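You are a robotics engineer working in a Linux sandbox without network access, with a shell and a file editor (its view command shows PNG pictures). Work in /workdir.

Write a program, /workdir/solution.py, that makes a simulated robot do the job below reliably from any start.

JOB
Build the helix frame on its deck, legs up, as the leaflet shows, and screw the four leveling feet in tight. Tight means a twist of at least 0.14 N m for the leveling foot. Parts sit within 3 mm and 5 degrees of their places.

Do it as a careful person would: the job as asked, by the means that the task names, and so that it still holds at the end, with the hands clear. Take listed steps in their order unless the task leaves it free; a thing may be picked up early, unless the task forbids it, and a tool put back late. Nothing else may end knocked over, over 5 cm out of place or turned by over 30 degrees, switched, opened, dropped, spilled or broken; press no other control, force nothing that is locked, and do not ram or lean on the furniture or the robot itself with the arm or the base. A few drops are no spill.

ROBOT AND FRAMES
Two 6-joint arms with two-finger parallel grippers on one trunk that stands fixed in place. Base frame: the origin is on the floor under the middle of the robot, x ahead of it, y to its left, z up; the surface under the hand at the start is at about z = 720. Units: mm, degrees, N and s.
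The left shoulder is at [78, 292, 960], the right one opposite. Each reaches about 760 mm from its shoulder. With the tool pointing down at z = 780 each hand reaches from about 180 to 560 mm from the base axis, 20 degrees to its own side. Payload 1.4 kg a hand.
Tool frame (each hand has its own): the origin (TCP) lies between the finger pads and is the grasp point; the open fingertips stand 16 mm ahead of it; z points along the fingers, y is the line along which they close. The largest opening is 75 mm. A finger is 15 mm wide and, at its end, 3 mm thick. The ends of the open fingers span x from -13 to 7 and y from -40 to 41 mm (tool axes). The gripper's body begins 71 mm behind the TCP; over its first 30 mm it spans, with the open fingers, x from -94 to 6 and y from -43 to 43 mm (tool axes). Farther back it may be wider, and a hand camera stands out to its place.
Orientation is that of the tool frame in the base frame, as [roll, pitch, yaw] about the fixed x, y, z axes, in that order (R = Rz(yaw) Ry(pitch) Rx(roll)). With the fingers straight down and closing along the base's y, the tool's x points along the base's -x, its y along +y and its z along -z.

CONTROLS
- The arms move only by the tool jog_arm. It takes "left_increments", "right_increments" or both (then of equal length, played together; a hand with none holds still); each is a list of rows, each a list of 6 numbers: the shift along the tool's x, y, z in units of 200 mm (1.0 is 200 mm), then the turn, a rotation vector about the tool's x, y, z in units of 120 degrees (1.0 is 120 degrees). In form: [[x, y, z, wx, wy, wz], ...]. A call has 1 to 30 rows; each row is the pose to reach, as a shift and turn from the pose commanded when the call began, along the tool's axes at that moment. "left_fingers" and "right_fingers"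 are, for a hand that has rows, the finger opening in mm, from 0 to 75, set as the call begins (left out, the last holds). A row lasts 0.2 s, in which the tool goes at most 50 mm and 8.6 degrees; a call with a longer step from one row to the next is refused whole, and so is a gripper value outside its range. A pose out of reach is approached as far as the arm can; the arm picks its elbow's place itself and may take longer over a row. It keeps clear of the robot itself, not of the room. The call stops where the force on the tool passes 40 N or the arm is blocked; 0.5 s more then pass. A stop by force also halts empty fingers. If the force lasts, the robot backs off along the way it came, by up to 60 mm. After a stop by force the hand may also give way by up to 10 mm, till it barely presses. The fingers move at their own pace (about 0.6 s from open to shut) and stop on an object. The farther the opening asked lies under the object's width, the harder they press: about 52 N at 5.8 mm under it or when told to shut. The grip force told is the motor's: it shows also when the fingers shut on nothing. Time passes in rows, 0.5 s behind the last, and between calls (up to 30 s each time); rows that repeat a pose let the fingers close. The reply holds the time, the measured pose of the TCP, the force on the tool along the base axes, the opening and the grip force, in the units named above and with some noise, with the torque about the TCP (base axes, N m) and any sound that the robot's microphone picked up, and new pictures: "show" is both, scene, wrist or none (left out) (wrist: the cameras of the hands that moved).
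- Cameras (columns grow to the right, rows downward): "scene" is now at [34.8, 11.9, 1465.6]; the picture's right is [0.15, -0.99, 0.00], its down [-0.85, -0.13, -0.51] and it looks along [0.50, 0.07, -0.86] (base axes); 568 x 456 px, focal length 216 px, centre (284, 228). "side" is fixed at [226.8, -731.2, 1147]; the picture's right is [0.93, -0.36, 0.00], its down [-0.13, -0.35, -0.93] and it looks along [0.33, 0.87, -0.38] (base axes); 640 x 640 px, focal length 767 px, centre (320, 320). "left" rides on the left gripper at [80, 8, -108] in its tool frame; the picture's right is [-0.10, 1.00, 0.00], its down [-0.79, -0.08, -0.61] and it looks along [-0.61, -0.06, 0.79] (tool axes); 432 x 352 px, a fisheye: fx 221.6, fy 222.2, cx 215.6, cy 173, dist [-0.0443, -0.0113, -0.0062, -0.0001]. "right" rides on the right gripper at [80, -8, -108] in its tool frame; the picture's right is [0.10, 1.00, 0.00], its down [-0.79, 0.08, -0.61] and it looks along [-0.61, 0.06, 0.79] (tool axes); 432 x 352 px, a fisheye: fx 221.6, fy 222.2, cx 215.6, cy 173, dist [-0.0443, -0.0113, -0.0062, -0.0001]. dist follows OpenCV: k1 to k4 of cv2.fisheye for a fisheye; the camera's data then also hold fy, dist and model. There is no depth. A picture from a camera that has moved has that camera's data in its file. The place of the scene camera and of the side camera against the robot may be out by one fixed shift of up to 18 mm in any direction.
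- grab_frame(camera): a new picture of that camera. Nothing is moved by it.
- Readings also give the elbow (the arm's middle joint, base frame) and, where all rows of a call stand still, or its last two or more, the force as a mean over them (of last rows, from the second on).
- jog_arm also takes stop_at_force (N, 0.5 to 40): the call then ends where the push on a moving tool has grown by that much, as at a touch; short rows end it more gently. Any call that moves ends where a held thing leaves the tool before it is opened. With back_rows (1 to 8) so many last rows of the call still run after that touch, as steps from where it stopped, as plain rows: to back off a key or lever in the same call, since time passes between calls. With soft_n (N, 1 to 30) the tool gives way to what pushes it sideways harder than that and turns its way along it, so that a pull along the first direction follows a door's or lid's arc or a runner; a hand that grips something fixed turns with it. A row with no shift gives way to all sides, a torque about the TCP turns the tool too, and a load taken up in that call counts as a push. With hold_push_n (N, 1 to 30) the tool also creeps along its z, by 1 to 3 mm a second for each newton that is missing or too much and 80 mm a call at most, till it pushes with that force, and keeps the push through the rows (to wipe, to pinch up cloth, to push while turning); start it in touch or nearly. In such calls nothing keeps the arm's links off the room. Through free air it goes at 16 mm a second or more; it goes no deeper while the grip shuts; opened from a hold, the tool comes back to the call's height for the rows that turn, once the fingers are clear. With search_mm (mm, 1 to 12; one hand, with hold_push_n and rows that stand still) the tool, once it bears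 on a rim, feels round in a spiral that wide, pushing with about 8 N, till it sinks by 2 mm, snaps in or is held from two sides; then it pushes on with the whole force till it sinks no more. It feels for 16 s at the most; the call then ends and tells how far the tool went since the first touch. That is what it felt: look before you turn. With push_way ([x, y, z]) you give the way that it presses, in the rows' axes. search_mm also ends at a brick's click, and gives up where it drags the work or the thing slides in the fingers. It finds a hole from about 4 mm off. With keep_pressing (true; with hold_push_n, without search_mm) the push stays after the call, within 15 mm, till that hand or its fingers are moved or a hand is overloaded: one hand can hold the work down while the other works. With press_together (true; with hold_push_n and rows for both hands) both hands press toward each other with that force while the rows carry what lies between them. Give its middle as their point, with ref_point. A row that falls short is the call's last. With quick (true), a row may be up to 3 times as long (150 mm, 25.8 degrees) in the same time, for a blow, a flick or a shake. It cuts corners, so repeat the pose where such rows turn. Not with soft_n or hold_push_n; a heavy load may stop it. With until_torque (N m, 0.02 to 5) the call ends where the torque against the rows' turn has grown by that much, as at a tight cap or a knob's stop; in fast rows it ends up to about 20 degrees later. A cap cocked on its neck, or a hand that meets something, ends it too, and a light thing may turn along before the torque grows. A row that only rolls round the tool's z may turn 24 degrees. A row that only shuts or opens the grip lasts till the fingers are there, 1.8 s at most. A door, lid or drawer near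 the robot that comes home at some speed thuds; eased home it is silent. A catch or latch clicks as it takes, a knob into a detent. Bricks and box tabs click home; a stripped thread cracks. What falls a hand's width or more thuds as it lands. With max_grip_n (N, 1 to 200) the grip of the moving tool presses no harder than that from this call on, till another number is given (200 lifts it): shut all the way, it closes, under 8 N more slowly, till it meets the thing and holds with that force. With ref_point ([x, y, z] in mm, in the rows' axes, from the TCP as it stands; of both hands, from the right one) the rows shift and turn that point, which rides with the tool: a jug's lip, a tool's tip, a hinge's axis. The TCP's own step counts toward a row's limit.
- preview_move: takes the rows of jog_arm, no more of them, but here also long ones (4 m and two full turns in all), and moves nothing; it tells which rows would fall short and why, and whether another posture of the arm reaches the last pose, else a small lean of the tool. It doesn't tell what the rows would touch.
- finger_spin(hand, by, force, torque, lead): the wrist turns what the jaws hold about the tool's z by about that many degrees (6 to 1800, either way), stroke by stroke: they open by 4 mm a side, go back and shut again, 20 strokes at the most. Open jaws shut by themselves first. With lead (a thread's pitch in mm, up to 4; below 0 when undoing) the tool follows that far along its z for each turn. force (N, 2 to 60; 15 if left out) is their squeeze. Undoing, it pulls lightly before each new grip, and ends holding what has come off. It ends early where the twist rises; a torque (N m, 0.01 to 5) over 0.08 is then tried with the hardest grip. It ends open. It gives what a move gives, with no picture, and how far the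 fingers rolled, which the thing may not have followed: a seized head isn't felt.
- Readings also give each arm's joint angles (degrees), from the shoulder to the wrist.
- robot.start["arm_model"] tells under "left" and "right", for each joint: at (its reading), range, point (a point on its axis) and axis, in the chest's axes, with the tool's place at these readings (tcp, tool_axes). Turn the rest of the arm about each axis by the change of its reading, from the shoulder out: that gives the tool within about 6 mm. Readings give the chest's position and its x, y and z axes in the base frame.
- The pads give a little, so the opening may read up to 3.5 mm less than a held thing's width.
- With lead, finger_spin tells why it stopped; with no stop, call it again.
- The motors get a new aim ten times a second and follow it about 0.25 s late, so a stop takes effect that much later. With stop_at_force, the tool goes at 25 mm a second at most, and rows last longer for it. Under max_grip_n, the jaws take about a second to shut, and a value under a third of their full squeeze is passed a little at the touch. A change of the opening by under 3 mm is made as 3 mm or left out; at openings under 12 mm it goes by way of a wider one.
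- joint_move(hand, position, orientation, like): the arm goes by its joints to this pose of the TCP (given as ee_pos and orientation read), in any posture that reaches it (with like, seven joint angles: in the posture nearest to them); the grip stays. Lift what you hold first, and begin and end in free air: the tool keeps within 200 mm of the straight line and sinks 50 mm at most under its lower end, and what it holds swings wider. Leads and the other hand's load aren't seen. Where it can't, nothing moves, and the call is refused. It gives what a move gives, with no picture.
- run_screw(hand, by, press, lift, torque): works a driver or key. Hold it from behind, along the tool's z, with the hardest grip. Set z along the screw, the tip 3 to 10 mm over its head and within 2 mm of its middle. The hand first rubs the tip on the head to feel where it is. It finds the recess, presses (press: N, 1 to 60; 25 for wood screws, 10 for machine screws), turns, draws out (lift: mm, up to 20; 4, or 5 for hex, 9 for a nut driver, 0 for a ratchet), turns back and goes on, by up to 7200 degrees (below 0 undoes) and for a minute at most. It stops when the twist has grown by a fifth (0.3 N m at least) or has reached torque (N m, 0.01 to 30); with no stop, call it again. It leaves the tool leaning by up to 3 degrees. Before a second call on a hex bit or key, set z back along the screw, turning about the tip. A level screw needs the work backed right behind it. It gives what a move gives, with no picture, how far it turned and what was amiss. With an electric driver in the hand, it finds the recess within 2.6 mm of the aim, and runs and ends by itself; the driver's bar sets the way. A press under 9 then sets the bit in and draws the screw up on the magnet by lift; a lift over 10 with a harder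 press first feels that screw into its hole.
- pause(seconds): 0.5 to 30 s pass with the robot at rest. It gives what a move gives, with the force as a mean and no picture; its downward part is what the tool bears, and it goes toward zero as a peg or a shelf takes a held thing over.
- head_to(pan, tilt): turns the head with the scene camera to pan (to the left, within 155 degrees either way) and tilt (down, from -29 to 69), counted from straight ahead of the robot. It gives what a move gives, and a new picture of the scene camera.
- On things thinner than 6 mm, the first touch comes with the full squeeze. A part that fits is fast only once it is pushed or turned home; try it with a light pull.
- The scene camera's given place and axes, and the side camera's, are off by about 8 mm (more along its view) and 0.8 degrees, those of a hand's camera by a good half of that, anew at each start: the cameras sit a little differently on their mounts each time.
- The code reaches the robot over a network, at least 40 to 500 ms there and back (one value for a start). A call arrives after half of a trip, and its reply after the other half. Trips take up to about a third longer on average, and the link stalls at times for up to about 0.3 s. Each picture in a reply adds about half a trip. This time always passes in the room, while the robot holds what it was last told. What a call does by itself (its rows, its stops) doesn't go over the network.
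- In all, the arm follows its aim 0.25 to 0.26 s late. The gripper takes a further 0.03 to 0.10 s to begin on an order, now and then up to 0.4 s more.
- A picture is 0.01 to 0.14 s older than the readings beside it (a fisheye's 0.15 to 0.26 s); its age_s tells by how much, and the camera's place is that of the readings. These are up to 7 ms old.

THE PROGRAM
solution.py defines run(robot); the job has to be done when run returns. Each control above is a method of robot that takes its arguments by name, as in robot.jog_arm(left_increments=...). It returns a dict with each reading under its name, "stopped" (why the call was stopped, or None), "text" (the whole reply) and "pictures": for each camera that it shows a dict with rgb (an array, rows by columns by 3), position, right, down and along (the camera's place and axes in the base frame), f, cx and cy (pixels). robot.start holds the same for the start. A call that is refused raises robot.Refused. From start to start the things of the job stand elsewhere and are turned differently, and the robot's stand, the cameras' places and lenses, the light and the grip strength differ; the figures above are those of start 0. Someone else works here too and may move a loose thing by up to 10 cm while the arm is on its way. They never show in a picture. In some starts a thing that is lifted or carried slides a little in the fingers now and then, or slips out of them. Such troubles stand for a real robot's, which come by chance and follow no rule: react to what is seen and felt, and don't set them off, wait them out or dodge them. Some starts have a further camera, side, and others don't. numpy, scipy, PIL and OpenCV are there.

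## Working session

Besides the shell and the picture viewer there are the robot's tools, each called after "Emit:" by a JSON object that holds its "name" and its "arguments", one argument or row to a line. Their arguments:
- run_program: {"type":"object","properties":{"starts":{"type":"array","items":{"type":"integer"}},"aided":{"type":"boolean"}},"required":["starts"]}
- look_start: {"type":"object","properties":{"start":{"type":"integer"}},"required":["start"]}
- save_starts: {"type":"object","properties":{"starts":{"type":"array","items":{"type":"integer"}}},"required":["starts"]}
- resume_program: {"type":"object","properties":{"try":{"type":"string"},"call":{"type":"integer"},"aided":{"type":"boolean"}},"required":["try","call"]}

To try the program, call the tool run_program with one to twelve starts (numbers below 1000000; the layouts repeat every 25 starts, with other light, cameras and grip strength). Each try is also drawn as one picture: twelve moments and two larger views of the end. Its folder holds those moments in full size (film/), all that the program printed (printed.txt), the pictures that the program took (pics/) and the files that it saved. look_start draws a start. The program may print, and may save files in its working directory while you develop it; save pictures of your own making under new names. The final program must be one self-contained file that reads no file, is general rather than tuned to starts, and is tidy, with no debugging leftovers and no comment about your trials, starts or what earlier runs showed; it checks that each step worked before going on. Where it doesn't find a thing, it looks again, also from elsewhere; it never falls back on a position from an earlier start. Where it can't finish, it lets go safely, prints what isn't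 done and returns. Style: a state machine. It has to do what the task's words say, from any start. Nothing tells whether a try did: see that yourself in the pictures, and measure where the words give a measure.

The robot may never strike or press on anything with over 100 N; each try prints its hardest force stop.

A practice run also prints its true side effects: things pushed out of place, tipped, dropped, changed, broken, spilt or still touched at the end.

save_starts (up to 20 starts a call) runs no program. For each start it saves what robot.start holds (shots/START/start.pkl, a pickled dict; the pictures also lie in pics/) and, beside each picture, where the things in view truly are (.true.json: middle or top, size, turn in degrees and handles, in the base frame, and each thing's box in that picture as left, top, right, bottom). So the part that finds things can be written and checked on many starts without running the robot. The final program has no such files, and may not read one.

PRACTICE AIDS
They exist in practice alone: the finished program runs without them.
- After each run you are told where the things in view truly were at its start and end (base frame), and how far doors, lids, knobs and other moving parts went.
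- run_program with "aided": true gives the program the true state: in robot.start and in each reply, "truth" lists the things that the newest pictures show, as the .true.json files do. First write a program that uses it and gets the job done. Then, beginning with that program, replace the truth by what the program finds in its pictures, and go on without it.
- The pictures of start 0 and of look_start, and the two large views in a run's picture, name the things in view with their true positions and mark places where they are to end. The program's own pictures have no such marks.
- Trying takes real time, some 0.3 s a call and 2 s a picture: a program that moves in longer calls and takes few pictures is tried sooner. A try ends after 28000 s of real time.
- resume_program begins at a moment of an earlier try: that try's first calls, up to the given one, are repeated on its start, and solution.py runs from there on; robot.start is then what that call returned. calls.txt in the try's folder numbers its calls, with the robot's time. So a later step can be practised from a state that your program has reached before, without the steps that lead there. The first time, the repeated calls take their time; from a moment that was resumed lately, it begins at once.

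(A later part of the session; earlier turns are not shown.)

```bash
cd /workdir/dev; ls; wc -l src/*; diff -r src_028 src
```

```text
aims.py
b236.py
build.py
cam0.py
camdata.pkl
cp.py
devlib.py
dims.py
e1.py
e2.py
e3.py
e4.py
e5.py
e6.py
exp1.py
exp2.py
exp20.py
exp21.py
exp3.py
exp4.py
exp5.py
exp6.py
exp7.py
exp8.py
exp9.py
expbase.py
fb.pkl
fb.py
fb2.py
fb2_0.pkl
fb2_1.pkl
fb3.py
fb4.py
feet_fit.pkl
fh.py
fin.py
fk1.py
fk2.py
fk3.py
fk4.py
fs.py
ft.py
g1.py
g2.py
g3.py
h1.py
h2.py
h3.py
h4.py
h5.py
hb.pkl
hb.py
hb2.py
inject.py
kin.py
kin0.py
lg.sh
mk.sh
mock.py
mounts.pkl
mt.py
mv1.py
pc.py
pv.py
q.py
q2.py
q3.py
q4.py
q5.py
re_.py
rec.py
replay.py
rp.py
s1.py
s2.py
spy.py
src
src_016
src_019
src_020
src_022
src_023
src_024
src_024b
src_025
src_028
srcx
sub.py
t1.py
t10.py
t11.py
t12.py
t13.py
t14.py
t15.py
t16.py
t17.py
t18.py
t19.py
t2.py
t20.py
t21.py
t22.py
t23.py
t231.py
t236.py
t236b.py
t236c.py
t236d.py
t24.py
t25.py
t26.py
t27.py
t28.py
t29.py
t3.py
t30.py
t31.py
t32.py
t4.py
t5.py
t6.py
t7.py
t8.py
t9.py
tf.py
v1.py
v2.py
v3.py
w1.py
w2.py
w3.py
z1.py
   122 src/10_geom.py
   114 src/20_shape.py
   144 src/25_parts.py
   254 src/30_view.py
    95 src/40_kin.py
   273 src/50_world.py
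    72 src/55_survey.py
   139 src/60_arm.py
    36 src/62_relief.py
   164 src/63_feet.py
    92 src/64_wood.py
   410 src/65_plan.py
    49 src/70_screw.py
   752 src/90_job.py
  2716 total
diff -r src_028/55_survey.py src/55_survey.py
40,44c40,46
< def locate(view, base, items):
<     """The pose of the deck or a rack that carries these items, and how well it fits."""
<     image, _ = top_view(view, TABLE + 12)
<     eye, best = inv(view.pose), (0.0, None)
<     for guess in rectangles(woodiness(image), OUTLINES[base], 9):
---
> def locate(view, base, items, last, rivals):
>     """The pose of the deck or a rack that carries these items, and how well it fits. It keeps off the poses rivals."""
>     image, clear = top_view(view, TABLE + 12)
>     eye, best, wood = inv(view.pose), (0.0, None), np.where(clear, woodiness(image), np.float32(0.5))
>     for rival in rivals:
>         wood[np.linalg.norm(GRID - rival[:2, 3], axis=-1) < 125] = -1
>     for guess in [*rectangles(wood, OUTLINES[base], 9), last]:
diff -r src_028/64_wood.py src/64_wood.py
71a72,77
> 
>     def refine(start):
>         pose, score, weight = fit_wood(world, part, strays + views, start, np.r_[5, 5, 5, 3 + 9 * along])
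>         buried = relief.above(carry(pose, body + part.shape.middle)) < -3
>         return pose, score * (buried.mean() < 0.5), weight
> 
74,75c80
<         found += [fit_wood(world, part, strays + views, start @ step, np.r_[5, 5, 5, 3 + 9 * along]) for start in starts for step in changes]
<         found.sort(key=lambda entry: -entry[2] * entry[1] ** 0.5)
---
>         found = sorted(found + [refine(start @ step) for start in starts for step in changes], key=lambda entry: -entry[2] * entry[1] ** 0.5)
77a83,92
> 
> 
> def looks_plain(views, pose):
>     """Whether these views show the top of a leg without the dark hole of its insert."""
>     ring, contrasts = 6.7 * spokes(pose[None, :3, 2], EX + EY)[0], []
>     for patch in patches_of(views, pose[:3, 3]):
>         insert, hole = (patch.at(patch.shine, scale * ring @ patch.axes) for scale in (1, 0.25))
>         if patch.axes[:, 2] @ pose[:3, 2] < -0.3 and np.isfinite(hole + insert).mean() > 0.6:
>             contrasts.append(np.nanmedian(insert) - np.nanmedian(hole))
>     return contrasts
diff -r src_028/90_job.py src/90_job.py
351c351
<         for base in BASES:
---
>         for count, base in enumerate(BASES):
353c353
<             pose, score = locate(view, base, items)
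---
>             pose, score = locate(view, base, items, world.frame(base), map(world.frame, BASES[:count]))
```

```bash
cd /workdir/dev; cat src/90_job.py
```

```text
# ---------------------------------------------------------------- the job

IN_BERTH = {"long joist": (3, 0.6, 0.3, 0.5, 0.1, 0.3), "cross joist": (3, 0.6, 0.3, 0.5, 0.1, 0.3),
            "leg": (1.5, 1.5, 0.3, 1, 1, 1.5)}
IN_SEAT = {"long joist": (0.3, 0.3, 0.2, 0.3, 0.1, 0.1), "cross joist": (0.3, 0.3, 0.2, 0.3, 0.1, 0.1),
           "leg": (0.8, 0.8, 0.3, 0.6, 0.6, 1)}
ASTRAY = (3, 3, 6, 2, 2, 2)
ASKEW = (4.0, 30.0)  # the widest doubt of a foot's place and axis
HOME = {"long joist": 3.5, "cross joist": 8, "leg": 12, "foot": 2.6}  # the height over its seat below which a part is in
BEARINGS = {"long joist": [(-60, 0, -47), (60, 0, -47)], "cross joist": [(-105, 0, -40), (105, 0, -40)],
            "leg": [(0, 0, -LEG_HEIGHT)], "foot": [(0, 0, -HEAD / 2 - STUD)]}
PROBES = np.array([(x, y, 0) for x in np.arange(-5, 5.1, 0.5) for y in np.arange(-5, 5.1, 0.5)])
PATIENCE = 18  # setbacks with one part after which the job is given up


def ledges(name, seat):
    """The heights over its seat at which a part may catch on its way down, with the offset that gets it past each."""
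    outward = np.sign(KINDS[name].seats[seat][:3, 3]) * (1, 1, 0)
    if name == "long joist":
        return [(32, 3.5 * outward)] * bool(outward.any()) + [(7, 0 * outward)]
    if name == "cross joist":
        return [(40, 0.7 * outward), (32, 0.7 * outward), (20, 0 * outward)]
    if name == "leg":
        return [(40, -2.5 * outward), (32, 1.0 * outward)]
    return [(7, 0 * outward)]


def change(before, after):
    """The greater of the shift in mm and the turn in degrees between two poses."""
    return max(map(norm, gap(before, after).reshape(2, 3)))


class Setback(Exception):
    """Something went wrong; the job goes on with the given state."""

    def __init__(self, trouble, state):
        super().__init__(trouble)
        self.state = state


class Job:
    """A state machine: each state is a method that returns the next one, or raises a Setback."""

    def __init__(self, robot):
        self.robot, self.world = robot, World(robot.start)
        self.planner = Planner(self.world)
        self.arms = {hand: Arm(robot, self.world, hand) for hand in HANDS}
        self.part = self.route = self.turner = None
        self.eyes = []  # the hands whose cameras are on the work
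        self.blanks = []  # spots at which something only looked like a missing part
        self.tries = self.pulls = 0
        self.world.items = [
            Item("deck", DECK, "deck", np.eye(4)), Item("rack", JOIST_RACK, "joist rack", np.eye(4)),
            Item("rack", LEG_RACK, "leg rack", np.eye(4)), *(Item("leg", LEG, "leg rack", berth) for berth in LEG_BERTHS),
            *(Item(name, KINDS[name].shape, "joist rack", berth) for name, berth in JOIST_BERTHS),
            *(Item("foot", FOOT, "leg rack", shift(0, 60, 15), lost=True) for _ in POCKETS)]

    def run(self):
        state, ends, rng = self.begin, iter((self.give_up, self.give_up, self.finish)), np.random.default_rng(0)
        while state:
            try:
                state = state()
            except Exception as trouble:
                print(trouble)
                self.tries += 1
                self.planner.whim = rng.normal(size=3) * min(self.tries - 1, 5)
                state = getattr(trouble, "state", self.recover) if self.tries < PATIENCE else next(ends, self.report)

    # ------------------------------------------------------------ moving and holding

    def travel(self, hand, goal, opening=None, show=False):
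        arm = self.arms[hand]
        stops = [stop + arm.droop for stop in self.planner.way(hand, goal, opening or arm.opening)[0]]
        stopped = arm.play([*np.repeat(stops, 2, axis=0), stops[-1]], fingers=opening, show=show)["stopped"]
        self.check_grip(hand)
        if stopped or abs(arm.aim - arm.angles).max() > 7:
            arm.jump(arm.angles)
            raise Setback(f"the {hand} arm was held up on its way", self.recover)
        if not arm.sure:
            arm.jump(stops[-1])

    def park(self, hand, *rivals):
        """Takes a hand aside, to where it leaves room for the other hand, also at the poses rivals."""
        goal = self.planner.haven(hand, [self.world.tool(other(hand)), *rivals])
        if change(self.arms[hand].tool, goal) > 30:
            self.travel(hand, goal)

    def approach(self, hand, goal, opening=None):
        self.park(other(hand), goal)
        self.travel(hand, goal, opening, True)
        self.eyes = [hand]

    def clasp(self, hand, grasp):
        """Shuts the fingers on the part, and tells whether they hold it."""
        arm, part, kind = self.arms[hand], self.part, KINDS[self.part.kind]
        arm.grip(0, max_grip_n=45 if part.kind == "foot" else 200)
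        if not (-3.5 < arm.opening - kind.widths[grasp] < 2.5 if kind.widths[grasp] else arm.opening > 5):
            return False
        self.world.attach(part, hand)
        off = inv(kind.grasps[grasp]) @ inv(part.pose)
        part.pose = inv(kind.grasps[grasp] @ twist(np.r_[off[:3, 3], rotvec(off[:3, :3])] * (1, 0, 1, 0, 1, 0)))
        part.seat, part.width, part.failures = None, arm.opening, collections.Counter()
        return True

    def check_grip(self, hand):
        part = self.world.held(hand)
        if part and abs(self.arms[hand].opening - part.width) > 3.5:
            self.lose(part)
            raise Setback(f"the {part.kind} has slipped out of the fingers", self.recover)

    def leave(self, part):
        """Notes that a part now lies loose where it is thought to be."""
        place = self.world.pose(part)
        self.world.attach(part, min(BASES, key=lambda base: norm(gap(self.world.frame(base), place)[:3])))
        part.seat, part.shunned, part.failures = None, 0.0, collections.Counter()

    def lose(self, part):
        self.leave(part)
        part.lost, part.searches, part.astray, part.shape = True, 0, True, part.shape.astray

    def put(self, pose):
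        """Lowers the held part to a pose, lets go and draws back."""
        part = self.part
        arm = self.arms[part.parent]
        arm.settle(pose @ inv(part.pose), 4)
        arm.grip(part.width + 14)
        self.leave(part)
        arm.slide(shift(z=KINDS[part.kind].lift) @ arm.tool)

    def leg_in(self, seat):
        return next(leg for leg in self.world.parts("leg") if leg.seat == seat)

    def seat_pose(self, part, place):
        """Where a part is to be, in the deck's frame."""
        pose = KINDS[part.kind].places[place] @ part.like
        if part.kind == "foot":
            pose[:2, 3] = self.leg_in(place).pose[:2, 3]
        return pose

    def misfit(self, part, seat):
        """How far the points on which a part bears are from their places, along the deck's axes."""
        pose = inv(self.world.frame("deck")) @ self.world.pose(part)
        return carry(pose, BEARINGS[part.kind]) - carry(self.seat_pose(part, seat), BEARINGS[part.kind])

    def is_seated(self, part):
        return part.seat is not None and (part.kind == "foot" or abs(self.misfit(part, part.seat)).max() < 4)

    # ------------------------------------------------------------ looking

    def view(self, camera):
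        pictures = (self.arms[camera].reply.pop("pictures", None) if camera in HANDS else None) or {}
        return self.world.view({"pictures": pictures} if camera in pictures else self.robot.grab_frame(camera=camera), camera)

    def look(self, hands, free=None, wide=False):
        """Fits what these hands' cameras show; failing that, more widely and in new pictures."""
        fit, arm = self.world.measure([self.view(hand) for hand in hands], free, wide), self.arms[hands[0]]
        if not fit.sound:
            arm.play([arm.aim], show=True)
            fit = self.world.measure([self.view(hand) for hand in hands], free, True)
        return self.world.accept(fit)

    def look_at(self, point, far, views=(), hand=None):
        """Looks at a point from another side than these views do."""
        hand = hand or HANDS[int(point[1] < 60)]
        earlier, relief = lengthen(np.array([-EZ, *(view.pose[:3, 3] - point for view in views)])), self.planner.relief([self.part])

        def favour(sights):
            bare = relief.shows(point + far * sights, point - 15 * EZ)
            return 0.25 * np.degrees(np.arccos((sights @ earlier.T).max(1).clip(0.77, 1))) + 7 * bare

        self.park(other(hand))
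        goal = self.planner.vantage(hand, *self.planner.outlooks(hand, point, far, favour, [self.world.tool(other(hand))]))
        self.approach(hand, self.arms[hand].tool if goal is None else goal, None if self.world.held(hand) else 75)
        return self.look([hand], wide=True)

    def watch(self):
        """Has the free hand look from the side at the part that the other is about to lower."""
        hand = other(self.part.parent)
        goal = self.planner.vantage(hand, *self.planner.side_views(self.part, self.world.tool(self.part.parent)))
        if goal is not None:
            self.travel(hand, goal, 75, True)
            self.eyes += [hand] * bool(self.look([hand], wide=True).sound)

    def refit(self, part, tight, loose, starts=()):
        """Looks at a part, and takes it to be off by more than tight only where that fits clearly better."""
        world, views, before = self.world, [self.view(hand) for hand in self.eyes], part.pose
        fit = world.measure(views, {part: tight})
        for count, part.pose in enumerate([before, *starts]):
            if not fit.sound or fit.share[part] < 0.6 or count == 0 and len(views) > 1:
                rival = world.measure(views, {part: loose}, True)
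                if rival.sound and (not fit.sound or rival.amount[part] > 1.04 * fit.amount[part] + 4):
                    fit = rival
        part.pose = before
        return world.accept(fit)

    def move(self, part, pose):
        """Gives a part a new pose. A foot keeps its turn about its own axis, and is noted if it stands in a leg."""
        world = self.world
        if part.kind == "foot" and part.parent not in HANDS:
            offs = carry(inv(world.frame("deck")), pose[:3, 3]) - np.array(KINDS["foot"].seats)[:, :3, 3] + 2.5 * EZ
            part.seat = next((seat for seat in world.free_seats("foot") if abs(offs[seat]).max() < 7 and pose[2, 2] > 0.9), None)
            if part.seat is not None:
                part.parent, part.target, part.pose = "deck", part.seat, shift(z=offs[part.seat, 2] - 2.5) @ self.seat_pose(part, part.seat)
                return
        if part.kind == "foot":
            pose = rigid(aligned(world.pose(part), pose[:3, 2])[:3, :3], pose[:3, 3])
        part.pose = inv(world.frame(part.parent)) @ pose

    def refit_foot(self, foot, views, *doubts):
        """Fits a foot with each of these doubts of place and axis, and tells whether it is there."""
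        best, bar, pinched = None, 0.55, self.world.frame(foot.parent)[:3, 1] * (foot.parent == views[0].camera)
        for spread, swing in doubts:
            pose, score = fit_known_foot(views, self.world.pose(foot), spread, swing, pinched * (swing < 20))
            best, bar = pose if score > bar else best, max(bar, score + 0.1)
        if best is not None:
            self.move(foot, best)
        return best is not None

    def sight(self, part):
        """Looks at a part that stands or lies free, and tells whether it is still there."""
        if part.kind == "foot":
            fit = self.look(self.eyes)
        else:
            fit = self.refit(part, (IN_BERTH if part.seat is None else IN_SEAT)[part.kind], ASTRAY)
        if not fit.sound:
            raise Setback("things are not where they were", self.survey)
        if part.kind == "foot":
            return self.refit_foot(part, fit.views, (1.0, 1.0), (2.5, 3.0 * len(fit.views)), *[ASKEW] * (part.seat is not None))
        return fit.share[part] > 0.45

    def check_hold(self, thorough):
        """Measures how the part lies in the fingers, the more widely the more thorough (0 to 2).

        Returns the fit, and whether the part was seen.
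        """
        part = self.part
        if part.kind == "foot":
            fit = self.look(self.eyes, {self.leg_in(self.route.stop): IN_SEAT["leg"]})
            if thorough > 1:  # begin with the foot square between the pads
                part.pose = aligned(shift(y=-part.pose[1, 3]) @ part.pose, unit(part.pose[:3, 2] * (1, 0, 1)))
            doubts = (1.0, 2.5), (4.0, 12.0 if part.parent in self.eyes else 3.0), ASKEW
            return fit, self.refit_foot(part, fit.views, *doubts[:1 + thorough])
        across = abs(part.pose[1, :3])
        slid = np.r_[(0.4 if part.kind == "leg" else 1, 0.4, 0.8) * (1 - across), 0.5 * across]
        if thorough:
            fit = self.refit(part, 0.25 + slid, 0.25 + 8 * slid, [turn(y=pivot) @ part.pose for pivot in (12, -12, 25, -25)])
        else:
            fit = self.look(self.eyes, {part: 0.25 + slid})
        return fit, fit.share[part] > 0.4

    def check_work(self, thorough):
        """Measures how the part lies in the fingers, and where the deck is."""
        fit, seen = self.check_hold(thorough)
        if not fit.sound:
            raise Setback("the deck is not where it was", self.survey)
        if not (seen or thorough):
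            self.check_work(1)

    def merit(self, part, pose, views):
        """How well a part would fit these views if it had this pose."""
        own, part.pose = part.pose, pose
        fit = self.world.measure(views, {part: np.full(6, 0.5)})
        part.pose = own
        return fit.share[part] * fit.amount[part]

    def check_way_up(self):
        """Turns the held part over in the model if it fits the pictures clearly better so."""
        part, views = self.part, [self.view(hand) for hand in self.eyes]
        overturned, shape, part.shape = part.pose @ part.shape.overturn, part.shape, part.shape.astray
        if self.merit(part, overturned, views) > 1.05 * self.merit(part, part.pose, views) + 3:
            part.pose = overturned
        part.shape = shape

    def sweep(self, centre, radius):
        """Views that show each spot of the table round a point from several sides."""
        relief, spots = self.planner.relief(), self.planner.table(20)
        spots = spots - relief.above(spots)[:, None] * EZ
        spots = spots[(np.linalg.norm((spots - centre)[:, :2], axis=1) < radius) & (spots[:, 2] < TABLE + 60) & (spots[:, 0] < 720)]
        nearness = np.exp(-distance.cdist(spots, spots, "sqeuclidean") / 2 / 70 ** 2)
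        wanted, views = np.full(len(spots), 3), []
        while len(views) < radius / 40 and wanted.sum() > 0.15 * len(spots):
            at = (nearness @ wanted ** 2).argmax()
            views += self.look_at(spots[at] + 12 * EZ, 270, views).views
            view, eye = views[-1], views[-1].pose[:3, 3]
            seen = view.clear(view.pixels(spots), view.open) & relief.shows(eye, spots) & (np.linalg.norm(spots - eye, axis=1) < 380)
            wanted = np.maximum(wanted - (seen | (nearness[at] > 0.7)), 0)
< truncated lines 287-446 >
...rt.searches > (1 if name == "foot" else 3) for part in missing):
            route = self.planner.next_route(known, seats)
        if route:
            self.route, self.part, route.part.target = route, route.part, route.seat
            return self.carry_on if route.part.parent in HANDS else self.take
        if any(part.searches < 5 for part in missing):
            self.part = missing[0]
            return self.search
        for part in known:
            part.sure = False
        self.tries += 4
        raise Setback(f"no {name} can be taken", self.survey)

    def take(self):
        world, route, part = self.world, self.route, self.part
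        arm, kind = self.arms[route.hand], KINDS[part.kind]

        def goal():
            return world.pose(part) @ kind.grasps[route.grasp]

        planned, part.source = goal(), (part.parent, part.pose)
        self.approach(arm.hand, shift(z=kind.lift) @ planned, kind.openings[route.grasp])
        if not self.sight(part) or change(planned, goal()) > 9:
            raise self.miss(f"the {part.kind} lies otherwise than thought")
        arm.settle(goal(), show=True)
        self.look(self.eyes, {} if part.kind == "foot" else {part: np.array(IN_BERTH[part.kind]) / 2})
        off = norm(gap(arm.tool, goal())[:3])
        if off > 1.8 and arm.reach(goal(), 2.5, 2) > 4.5 or not self.clasp(arm.hand, route.grasp):
            arm.grip(kind.openings[route.grasp])
            arm.slide(shift(z=kind.lift) @ arm.tool)
            raise self.miss(f"the fingers missed the {part.kind}")
        arm.slide(shift(z=kind.lift) @ arm.tool, 6)
        self.check_grip(arm.hand)
        return self.carry_on if route.stop is None else self.choose

    def miss(self, trouble):
        """The setback of a failed take: the part is to be looked at again, and taken in another way."""
        part, grasps = self.part, KINDS[self.part.kind].grasps
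        unlike = np.linalg.norm((grasps - grasps[self.route.grasp]) * (2, 2, 2, 0.04), axis=(1, 2))
        part.sure, part.shunned = False, part.shunned + 6 * np.exp(-unlike ** 2 / 2)
        return Setback(trouble, self.choose)

    def carry_on(self):
        return self.lay_down if self.route.stop is None else self.hand_over if self.route.passed else self.bring

    def lay_down(self):
        """Lays the held part down in an open spot."""
        part, pose = self.part, self.planner.clearing(self.part)
        self.approach(part.parent, shift(z=KINDS[part.kind].lift) @ pose @ inv(part.pose))
        self.look(self.eyes)
        self.put(pose)
        part.sure, part.astray, part.shape = False, True, part.shape.astray
        return self.choose

    def hand_over(self):
        """Passes the held part to the other hand."""
        world, part, kind = self.world, self.part, KINDS[self.part.kind]
        giver, taker = self.arms[part.parent], self.arms[other(part.parent)]
        meeting, grasp = self.planner.meeting(part, self.route.stop)
        part.failures[True] += 1
        if meeting is None:
            raise Setback(f"the {part.kind} can't be handed over", self.choose)

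        def goal(back):
            return world.pose(part) @ kind.grasps[grasp] @ shift(z=-back)

        def break_off(trouble):
            taker.slide(taker.tool @ shift(z=-STAND_OFF - carry(inv(goal(0)), taker.tool[:3, 3])[2]))
            self.check_grip(giver.hand)
            return Setback(trouble, self.choose)

        self.park(taker.hand, meeting)
        self.travel(giver.hand, meeting)
        giver.settle(meeting)
        self.check_grip(giver.hand)
        planned, opening = goal(0), kind.openings[grasp] + 6
        self.travel(taker.hand, goal(STAND_OFF), opening, True)
        self.eyes = [taker.hand] + [giver.hand] * (part.kind != "foot")
        for back, doubt in ((28, 2.5), (0, 1.0)):
            world.loosen((taker.hand, "play"), doubt * np.array([1, 1, 1, 0.2, 0.2, 0.2]))
            if not self.check_hold(1)[1] or change(planned, goal(0)) > 20 or world.room(taker.hand, goal(0)) < 0:
                raise break_off(f"the other hand doesn't see the {part.kind} where it should be")
            taker.reach(goal(back), 2.5, 2, show=back > 0)
        if not self.clasp(taker.hand, grasp):
            taker.grip(opening)
            raise break_off(f"the other hand missed the {part.kind}")
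        giver.grip(giver.opening + PARTING + 1)
        giver.slide(giver.tool @ shift(z=-STAND_OFF))
        self.check_grip(taker.hand)
        self.park(giver.hand)
        return self.choose

    def bring(self):
        """Carries the part to just over its stop, and measures how it lies in the fingers."""
        part, kind, stop = self.part, KINDS[self.part.kind], self.route.stop
        part.astray, part.shape = False, kind.shape
        part.like, before = self.planner.like_turn(part, stop), part.pose
        self.approach(part.parent, self.over_seat(np.zeros(3), kind.lift))
        self.watch()
        self.check_work(2)
        if part.searches and part.kind != "foot":
            self.check_way_up()
        if change(before, part.pose) > 6:
            raise Setback(f"the {part.kind} lies otherwise in the fingers than thought", self.choose)
        if stop < len(kind.seats):
            return self.seat
        self.put(shift(z=-1.5) @ self.world.frame("deck") @ self.seat_pose(part, stop))
        return self.choose

    def seat(self):
        """Lowers the part, feeling its way past each ledge on which it may catch."""
        part = self.part
        arm, steps, before = self.arms[part.parent], ledges(part.kind, self.route.stop), part.pose
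        arm.reach(self.over_seat(steps[0][1], steps[0][0] + 10), 2.5, 2, show=True)
        self.check_work(0)
        home = change(before, part.pose) < 8 and all(self.pass_ledge(level, offset) for level, offset in steps)
        if home:
            self.shake(arm.line(self.over_seat(np.zeros(3), -6), 2.5))
        self.world.loosen("deck", (1.5, 1.5, 0.4))
        self.check_hold(part.kind == "foot")
        home, off = home and self.height() < HOME[part.kind], self.misfit(part, self.route.stop)[0]
        if part.kind == "foot" and not (home and off[2] < 1.3 and norm(off[:2]) < 4):
            home = self.has_caught(home)
        if home:
            return self.let_go
        arm.slide(shift(z=KINDS[part.kind].lift - self.height()) @ arm.tool, 4)
        self.check_grip(arm.hand)
        part.failures[False] += 1
        raise Setback(f"the {part.kind} didn't go home", self.choose)

    def has_caught(self, likely):
        """Lifts the held foot a little. If its leg comes along, the foot is in it, and both are set down again."""
        arm, leg = self.arms[self.part.parent], self.leg_in(self.route.stop)
        start = arm.tool
        arm.slide(shift(z=16) @ start, 4, show=True)
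        rest, views = leg.pose, [self.view(hand) for hand in self.eyes]
        low, high = (self.merit(leg, pose, views) for pose in (rest, shift(z=gap(start, arm.tool)[2]) @ rest))
        caught = high - low > (-3 if likely else 3)
        if caught:
            self.shake(arm.line(shift(z=-4) @ start, 2.5))
        return caught

    def over_seat(self, offset, height, yaw=0.0):
        """The tool's pose at which the held part is this far beside and above its stop."""
        place = shift(*offset + height * EZ) @ self.seat_pose(self.part, self.route.stop) @ turn(z=yaw)
        return self.world.frame("deck") @ place @ inv(self.part.pose)

    def height(self):
        return self.misfit(self.part, self.route.stop)[:, 2].max()

    def shake(self, poses):
        arm = self.arms[self.part.parent]
        poses = poses + poses[-1:] * (len(poses) % 2)
        arm.play(arm.shaken(poses + poses[-1:], [1.6] * len(poses) + [0]))
        self.check_grip(arm.hand)

    def pass_ledge(self, level, offset):
        """Goes down past a ledge: straight, then rubbing in a spiral or hopping to where the opening is likeliest."""
        part, seat = self.part, self.route.stop
        arm = self.arms[part.parent]
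        if self.height() > level + 12:
            arm.reach(self.over_seat(offset, level + 9), 2.5, 2, show=True)
            self.look([arm.hand])
        if self.height() > level - 4:
            self.shake([self.over_seat(offset, h) for h in np.arange(min(self.height(), level + 5), level - 8.1, -1.1)])
        chances = np.exp(-(PROBES ** 2).sum(1) / 6)
        aim = bias = np.zeros(3)
        for attempt in range(8):
            top = self.height()
            if top < level - 3.5:
                return True
            if attempt % 3 == 0 and part.kind != "foot":
                turns = zip(np.linspace(2, 5, 23), np.arange(23) * 0.8 + attempt)
                self.shake([self.over_seat(offset + radius * np.array([math.cos(a), math.sin(a), 0]), top - 3.5, 0.6 * math.sin(2.3 * a))
                            for radius, a in turns] + [self.over_seat(offset, h) for h in np.linspace(top - 4, level - 8, 5)])
                continue
            landed = self.misfit(part, seat).mean(0) * (1, 1, 0) - offset
            chances = chances * (1 - 0.7 * np.exp(-((PROBES - landed) ** 2).sum(1) / 2.5))
            bias, aim = np.clip(bias + 0.3 * (aim - landed), -3, 3), PROBES[chances.argmax()]
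            arm.settle(self.over_seat(offset + aim + bias, top + 5), show=attempt % 3 == 1)
            if attempt % 3 == 1:
                self.world.loosen("deck", (1.5, 1.5, 0.4))
                self.check_work(0)
            self.shake([self.over_seat(offset + aim + bias, h) for h in np.arange(top + 4, level - 7.1, -1.1)])
        return self.height() < level - 3.5

    def let_go(self):
        """Opens the fingers, draws back and checks that the part stands in its seat."""
        part, kind, seat = self.part, KINDS[self.part.kind], self.route.stop
        arm = self.arms[part.parent]
        arm.relax()
        arm.grip(part.width + 16)
        self.leave(part)
        part.parent, part.pose, part.seat, part.sure = "deck", self.seat_pose(part, seat), seat, False
        arm.slide(shift(z=kind.lift) @ arm.tool, show=True)
        self.world.loosen("deck", (1, 1, 0.3))
        part.sure = self.sight(part) and self.is_seated(part)
        return self.choose

    def tick(self):
        part = self.part
        if part.kind.endswith("joist"):
            part.pose = self.seat_pose(part, part.seat)
        part.done, self.tries, self.planner.whim = True, 0, np.zeros(3)
        print(f"{part.kind} {part.seat + 1} is in place")
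        return self.choose

    # ------------------------------------------------------------ screwing

    def screw(self):
        """Brings a hand over a foot that stands in its leg."""
        foot = self.part
        foot.pose = self.seat_pose(foot, foot.seat)
        hand, tilt, yaws = self.planner.stroke(foot)
        if hand is None:
            raise Setback("no hand can turn the foot", self.survey)
        self.turner = Turner(self.arms[hand], foot, self.leg_in(foot.seat), tilt, yaws)
        self.approach(hand, self.turner.tool(40), 50)
        if not self.look(self.eyes, {self.turner.leg: IN_SEAT["leg"]}).sound:
            raise Setback("the deck is not where it was", self.survey)
        self.arms[hand].settle(self.turner.tool(6))
        return self.spin

    def regrip(self, yaw, force):
        turner, arm = self.turner, self.turner.arm
        turner.go_back(yaw)
        self.world.loosen("deck", (1, 1, 0.3))
        self.look(self.eyes, {turner.leg: np.array(IN_SEAT["leg"]) / 2})
        if norm(gap(arm.tool, turner.tool())[:3]) > 2:
            arm.reach(turner.tool(), 2.5, 3)
        arm.grip(0, max_grip_n=force)
        self.wind(0)

    def wind(self, by):
        turner = self.turner
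        if by:
            turner.turn(by)
        if not turner.grips:
            turner.release()
            turner.arm.slide(shift(z=45) @ turner.arm.tool)
            self.world.loosen("deck", (4, 4, 1))
            turner.foot.sure = False
            raise Setback("the fingers are off the foot", self.choose)

    def spin(self):
        """One stroke with a light grip, which slips when the foot is snug; near the thread's end in small steps."""
        turner, foot, snug = self.turner, self.part, False
        if foot.turned > 2.5 * TURNS:
            raise Setback("the foot doesn't get tight", self.give_up)
        self.regrip(turner.yaws[0], 15)
        most = max(TURNS + 60, foot.turned + 45)
        while turner.yaw > turner.yaws[-1] + 6 and foot.turned <= most and not snug:
            by = min(np.clip(TURNS - 100 - foot.turned, 12, 120), turner.yaw - turner.yaws[-1])
            self.wind(by)
            snug = turner.strain > 0.11 + 0.003 * turner.tilt
            turner.idling += [turner.twist] * bool(not snug and foot.turned < TURNS - 60)
        turner.release()
        return self.tighten if snug or foot.turned > TURNS + 60 else self.spin

    def tighten(self):
        """Turns on with a hard grip, in steps that the wrist's give takes up, till the twist is ample."""
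        turner, foot, felt = self.turner, self.part, 0.0
        self.regrip(turner.yaws[len(turner.yaws) // 4], 55)
        last, floor = max(turner.yaw - 40, turner.yaws[-1]), 0.15 + 0.002 * turner.tilt
        while turner.yaw > last and felt < 0.45:
            self.wind(2.5)
            felt = felt + turner.strain - floor if turner.strain > floor else 0.0
        turner.release()
        if felt < 0.45:
            return self.spin
        turner.arm.slide(shift(z=45) @ turner.arm.tool, show=True)
        foot.pose = shift(z=-THREAD) @ self.seat_pose(foot, foot.seat)
        self.world.loosen("deck", (3, 3, 1))
        if not (self.sight(foot) and foot.turned > TURNS - 150):
            if not self.examine(foot, self.world.pose(foot)):
                foot.sure = False
                raise Setback("the foot is not in its leg", self.choose)
            if self.misfit(foot, foot.seat)[0, 2] > 2.0 - THREAD:
                raise Setback("the foot is stiff, but not down", self.screw)
        return self.tick

    # ------------------------------------------------------------ mishaps and the end

    def recover(self):
        """Lifts the hands clear and looks everything over again."""
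        for hand, arm in self.arms.items():
            if arm.tool[2, 3] < 930:
                arm.slide(shift(z=50) @ arm.tool, fingers=None if self.world.held(hand) else max(arm.opening, 30))
        return self.survey

    def give_up(self):
        if any(self.world.held(hand) for hand in HANDS):
            self.lay_down()
        return self.finish

    def finish(self):
        for hand in HANDS:
            self.park(hand)
        return self.report

    def report(self):
        undone = ", ".join(f"{len(seats)} x {name}" for name in KINDS if (seats := self.world.free_seats(name)))
        print(f"not done: {undone}" if undone else "the frame is built and its feet are tight")


def run(robot):
    Job(robot).run()
```

```bash
cd /workdir/dev; sed -n 285,450p src/90_job.py
```

```text
            seen = view.clear(view.pixels(spots), view.open) & relief.shows(eye, spots) & (np.linalg.norm(spots - eye, axis=1) < 380)
            wanted = np.maximum(wanted - (seen | (nearness[at] > 0.7)), 0)
        return views

    def examine(self, part, pose, earlier=()):
        """Takes three close looks, and tells whether the part lies near this pose."""
        views, middle, relief = [], carry(pose, part.shape.middle), self.planner.relief([part])
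        for _ in range(3):
            views += self.look_at(middle, 170 if part.kind == "foot" else 240, views).views
        if part.kind == "foot":
            pose, score = fit_lying_foot(views, relief, middle, (10, 5, 2.5)) if part.astray else fit_known_foot(views, pose, 3.0, 8.0)
        elif part.astray:
            pose, score = find_wood(self.world, part, [*views, *earlier], relief, middle, 40, [pose])[0]
        else:
            pose, score, _ = fit_wood(self.world, part, views, pose, ASTRAY)
        there = score > (POSSIBLE if part.kind == "foot" and part.seat is not None else LIKELY)
        if there:
            self.move(part, pose)
        return there

    def find(self, name):
        """Looks over the table, more widely each time, round where a missing part was last thought to be."""
        world = self.world
        missing = [part for part in world.parts(name) if part.lost]
        first = min(missing, key=lambda part: part.searches)
        centre, radius = carry(world.pose(first), first.shape.skin.mean(0)), min(190 + 80 * first.searches, 430)
        for part in missing:
            part.searches += norm(gap(world.pose(part), world.pose(first))[:3]) < 100
        views, relief, doubtful = self.sweep(centre, radius), self.planner.relief(), 0
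        if name == "foot":
            found = find_feet(views, relief, centre, radius, [world.pose(leg)[:3, 3] + HEAD * EZ for leg in world.parts("leg") if leg.done])
        else:
            places = [first.source, *(("deck", KINDS[name].seats[seat]) for seat in {first.target} - {None})]
            found = find_wood(world, first, views, relief, centre, radius, [world.frame(base) @ pose for base, pose in places])
        seen = [carry(world.pose(part), part.shape.middle) for part in world.parts(name) if not part.lost]
        for pose, score in found:
            spot = carry(pose, first.shape.middle)
            if not missing or score < POSSIBLE or doubtful > 3 or any(norm(spot - rival) < 22 for rival in seen + self.blanks * bool(score < LIKELY)):
                continue
            part = min(missing, key=lambda part: norm(gap(world.pose(part), pose)[:3]))
            seen.append(spot)
            if score > SURE and self.part is None:
                self.move(part, pose)
            elif not self.examine(part, pose, views):
                self.blanks, doubtful = self.blanks + [spot], doubtful + 1
                continue
            part.lost, part.sure = False, True
            missing.remove(part)

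    # ------------------------------------------------------------ finding things

    def begin(self):
        """Takes each hand to its park, and finds its fingers in its camera's picture."""
        for hand, arm in self.arms.items():
            arm.jump(self.world.readings(hand, PARKS[hand] @ turn(*3 * self.planner.whim)))
            arm.grip(75, show=True)
            if not self.world.fit_mount(self.view(hand)):
                raise Setback(f"the {hand} camera doesn't show its fingers", self.begin)
        return self.survey

    def survey(self):
        """Finds the deck and both racks, first from the head and then from each hand."""
        world, planner = self.world, self.planner
        for hand in HANDS:
            self.park(hand)
        view = self.view("scene")
        for count, base in enumerate(BASES):
            items = [item for item in world.items if item.parent == base and not item.lost and item.kind != "foot"]
            pose, score = locate(view, base, items, world.frame(base), map(world.frame, BASES[:count]))
            if score < 0.3 and planner.edge is None:
                raise Setback(f"the {base} is not in sight", self.turn_head)
            if base == "deck" and abs(wrap(yaw_of(pose) - yaw_of(world.frame(base)))) > 90:
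                pose = pose @ turn(z=180)
            world.place(base, pose if score > 0.3 else world.frame(base), (14, 14, 2))
        world.accept(world.measure([view]))
        if planner.edge is None:
            planner.edge = table_edge(view, world.frame("deck"))
        if not self.pulls:
            world.wall = max(carry(world.frame("joist rack"), JOIST_RACK.blocks[0])[:, 1].max() + 90, WALL)
            planner.fences = fences(world.frame("deck"), world.wall)
        for hand, base, offset in (("left", "deck", (-40, 110, 20)), ("left", "joist rack", (-40, -60, 40)),
                                   ("right", "deck", (-40, -130, 20))):
            if not self.look_at(world.frame(base)[:3, 3] + offset, 300, hand=hand).sound:
                raise Setback(f"the {hand} hand doesn't see the {base} where the head does", self.turn_head)
        return self.draw_deck if self.part else self.take_stock

    def turn_head(self):
        pan, tilt = self.robot.start["head pan, tilt"]
        side = (-1) ** int(self.tries)
        self.world.read(self.robot.head_to(pan=pan + 12 * side, tilt=min(tilt + 5 * side, 68)))
        return self.survey

    def take_stock(self):
        if any(foot.lost for foot in self.world.parts("foot")):
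            self.find("foot")
        for foot in self.world.parts("foot"):
            foot.sure = False  # it gets a close look when its turn has come
        return self.draw_deck

    def search(self):
        self.find(self.part.kind)
        return self.choose

    def study(self):
        """Makes sure of a part whose pose is in doubt."""
        part = self.part
        part.sure = self.examine(part, self.world.pose(part))
        if not part.sure:
            self.lose(part)
            raise Setback(f"the {part.kind} is not where it was", self.choose)
        return self.choose

    # ------------------------------------------------------------ building

    def draw_deck(self):
        """Pulls the deck by one of its brackets to where the arms reach all of it."""
        world, planner = self.world, self.planner
        way = planner.pull()
        hand, grasp = planner.handle(way)
        if hand is None or norm(way) < 25 + 10 * self.pulls or self.pulls > 2:
            return self.choose
        arm, beyond = self.arms[hand], way + np.clip(way / 2, -5, 5)
        self.approach(hand, shift(z=50) @ world.frame("deck") @ grasp, 28)
        if not self.look([hand], wide=True).sound:
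            raise Setback("the deck is not where it was", self.survey)
        self.pulls += 1
        arm.settle(world.frame("deck") @ grasp)
        arm.grip(0, max_grip_n=200)
        if abs(arm.opening - JOIST_WIDTH) < 3:
            start, hold = arm.tool, inv(arm.tool) @ world.frame("deck")
            lever = (start[:3, 3] - world.frame("deck")[:3, 3])[1]
            aside = shift(y=beyond[1]) @ start
            line = arm.line(aside, 4) + arm.line(nudge(start, np.r_[beyond, 0, 0, -0.022 * lever]), 5, aside)
            arm.play(arm.shaken(line, 1.0))
            arm.relax()
            world.place("deck", arm.tool @ hold, (5, 5, 1.5))
        arm.grip(28)
        arm.slide(shift(z=70) @ arm.tool, show=True)
        if not self.look([hand], wide=True).sound:
            raise Setback("the deck is not where it was pulled to", self.survey)
        return self.draw_deck

    def choose(self):
        """Decides what comes next, in the leaflet's order."""
        world = self.world
        self.tries += 0.25
        name = next((name for name in KINDS if world.free_seats(name)), None)
        if name is None or self.tries > PATIENCE:
            return self.give_up if name else self.finish
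        parts, seats = [part for part in world.parts(name) if not part.done], world.free_seats(name)
        missing, known = [part for part in parts if part.lost], [part for part in parts if not part.lost]
        for self.part in known:
            if not self.part.sure:
                return self.study
            if self.is_seated(self.part) and self.part.seat == self.part.target:
                return self.screw if name == "foot" else self.tick
        begun = [part for part in known if part.target in seats
                 and (name != "foot" or part.parent in HANDS or world.pose(part)[2, 3] > TABLE + LEG_HEIGHT)]
        route = None
        if begun:
            route = self.planner.next_route(begun[:1], [begun[0].target])
        elif known and all(part.searches > (1 if name == "foot" else 3) for part in missing):
            route = self.planner.next_route(known, seats)
        if route:
            self.route, self.part, route.part.target = route, route.part, route.seat
            return self.carry_on if route.part.parent in HANDS else self.take
```

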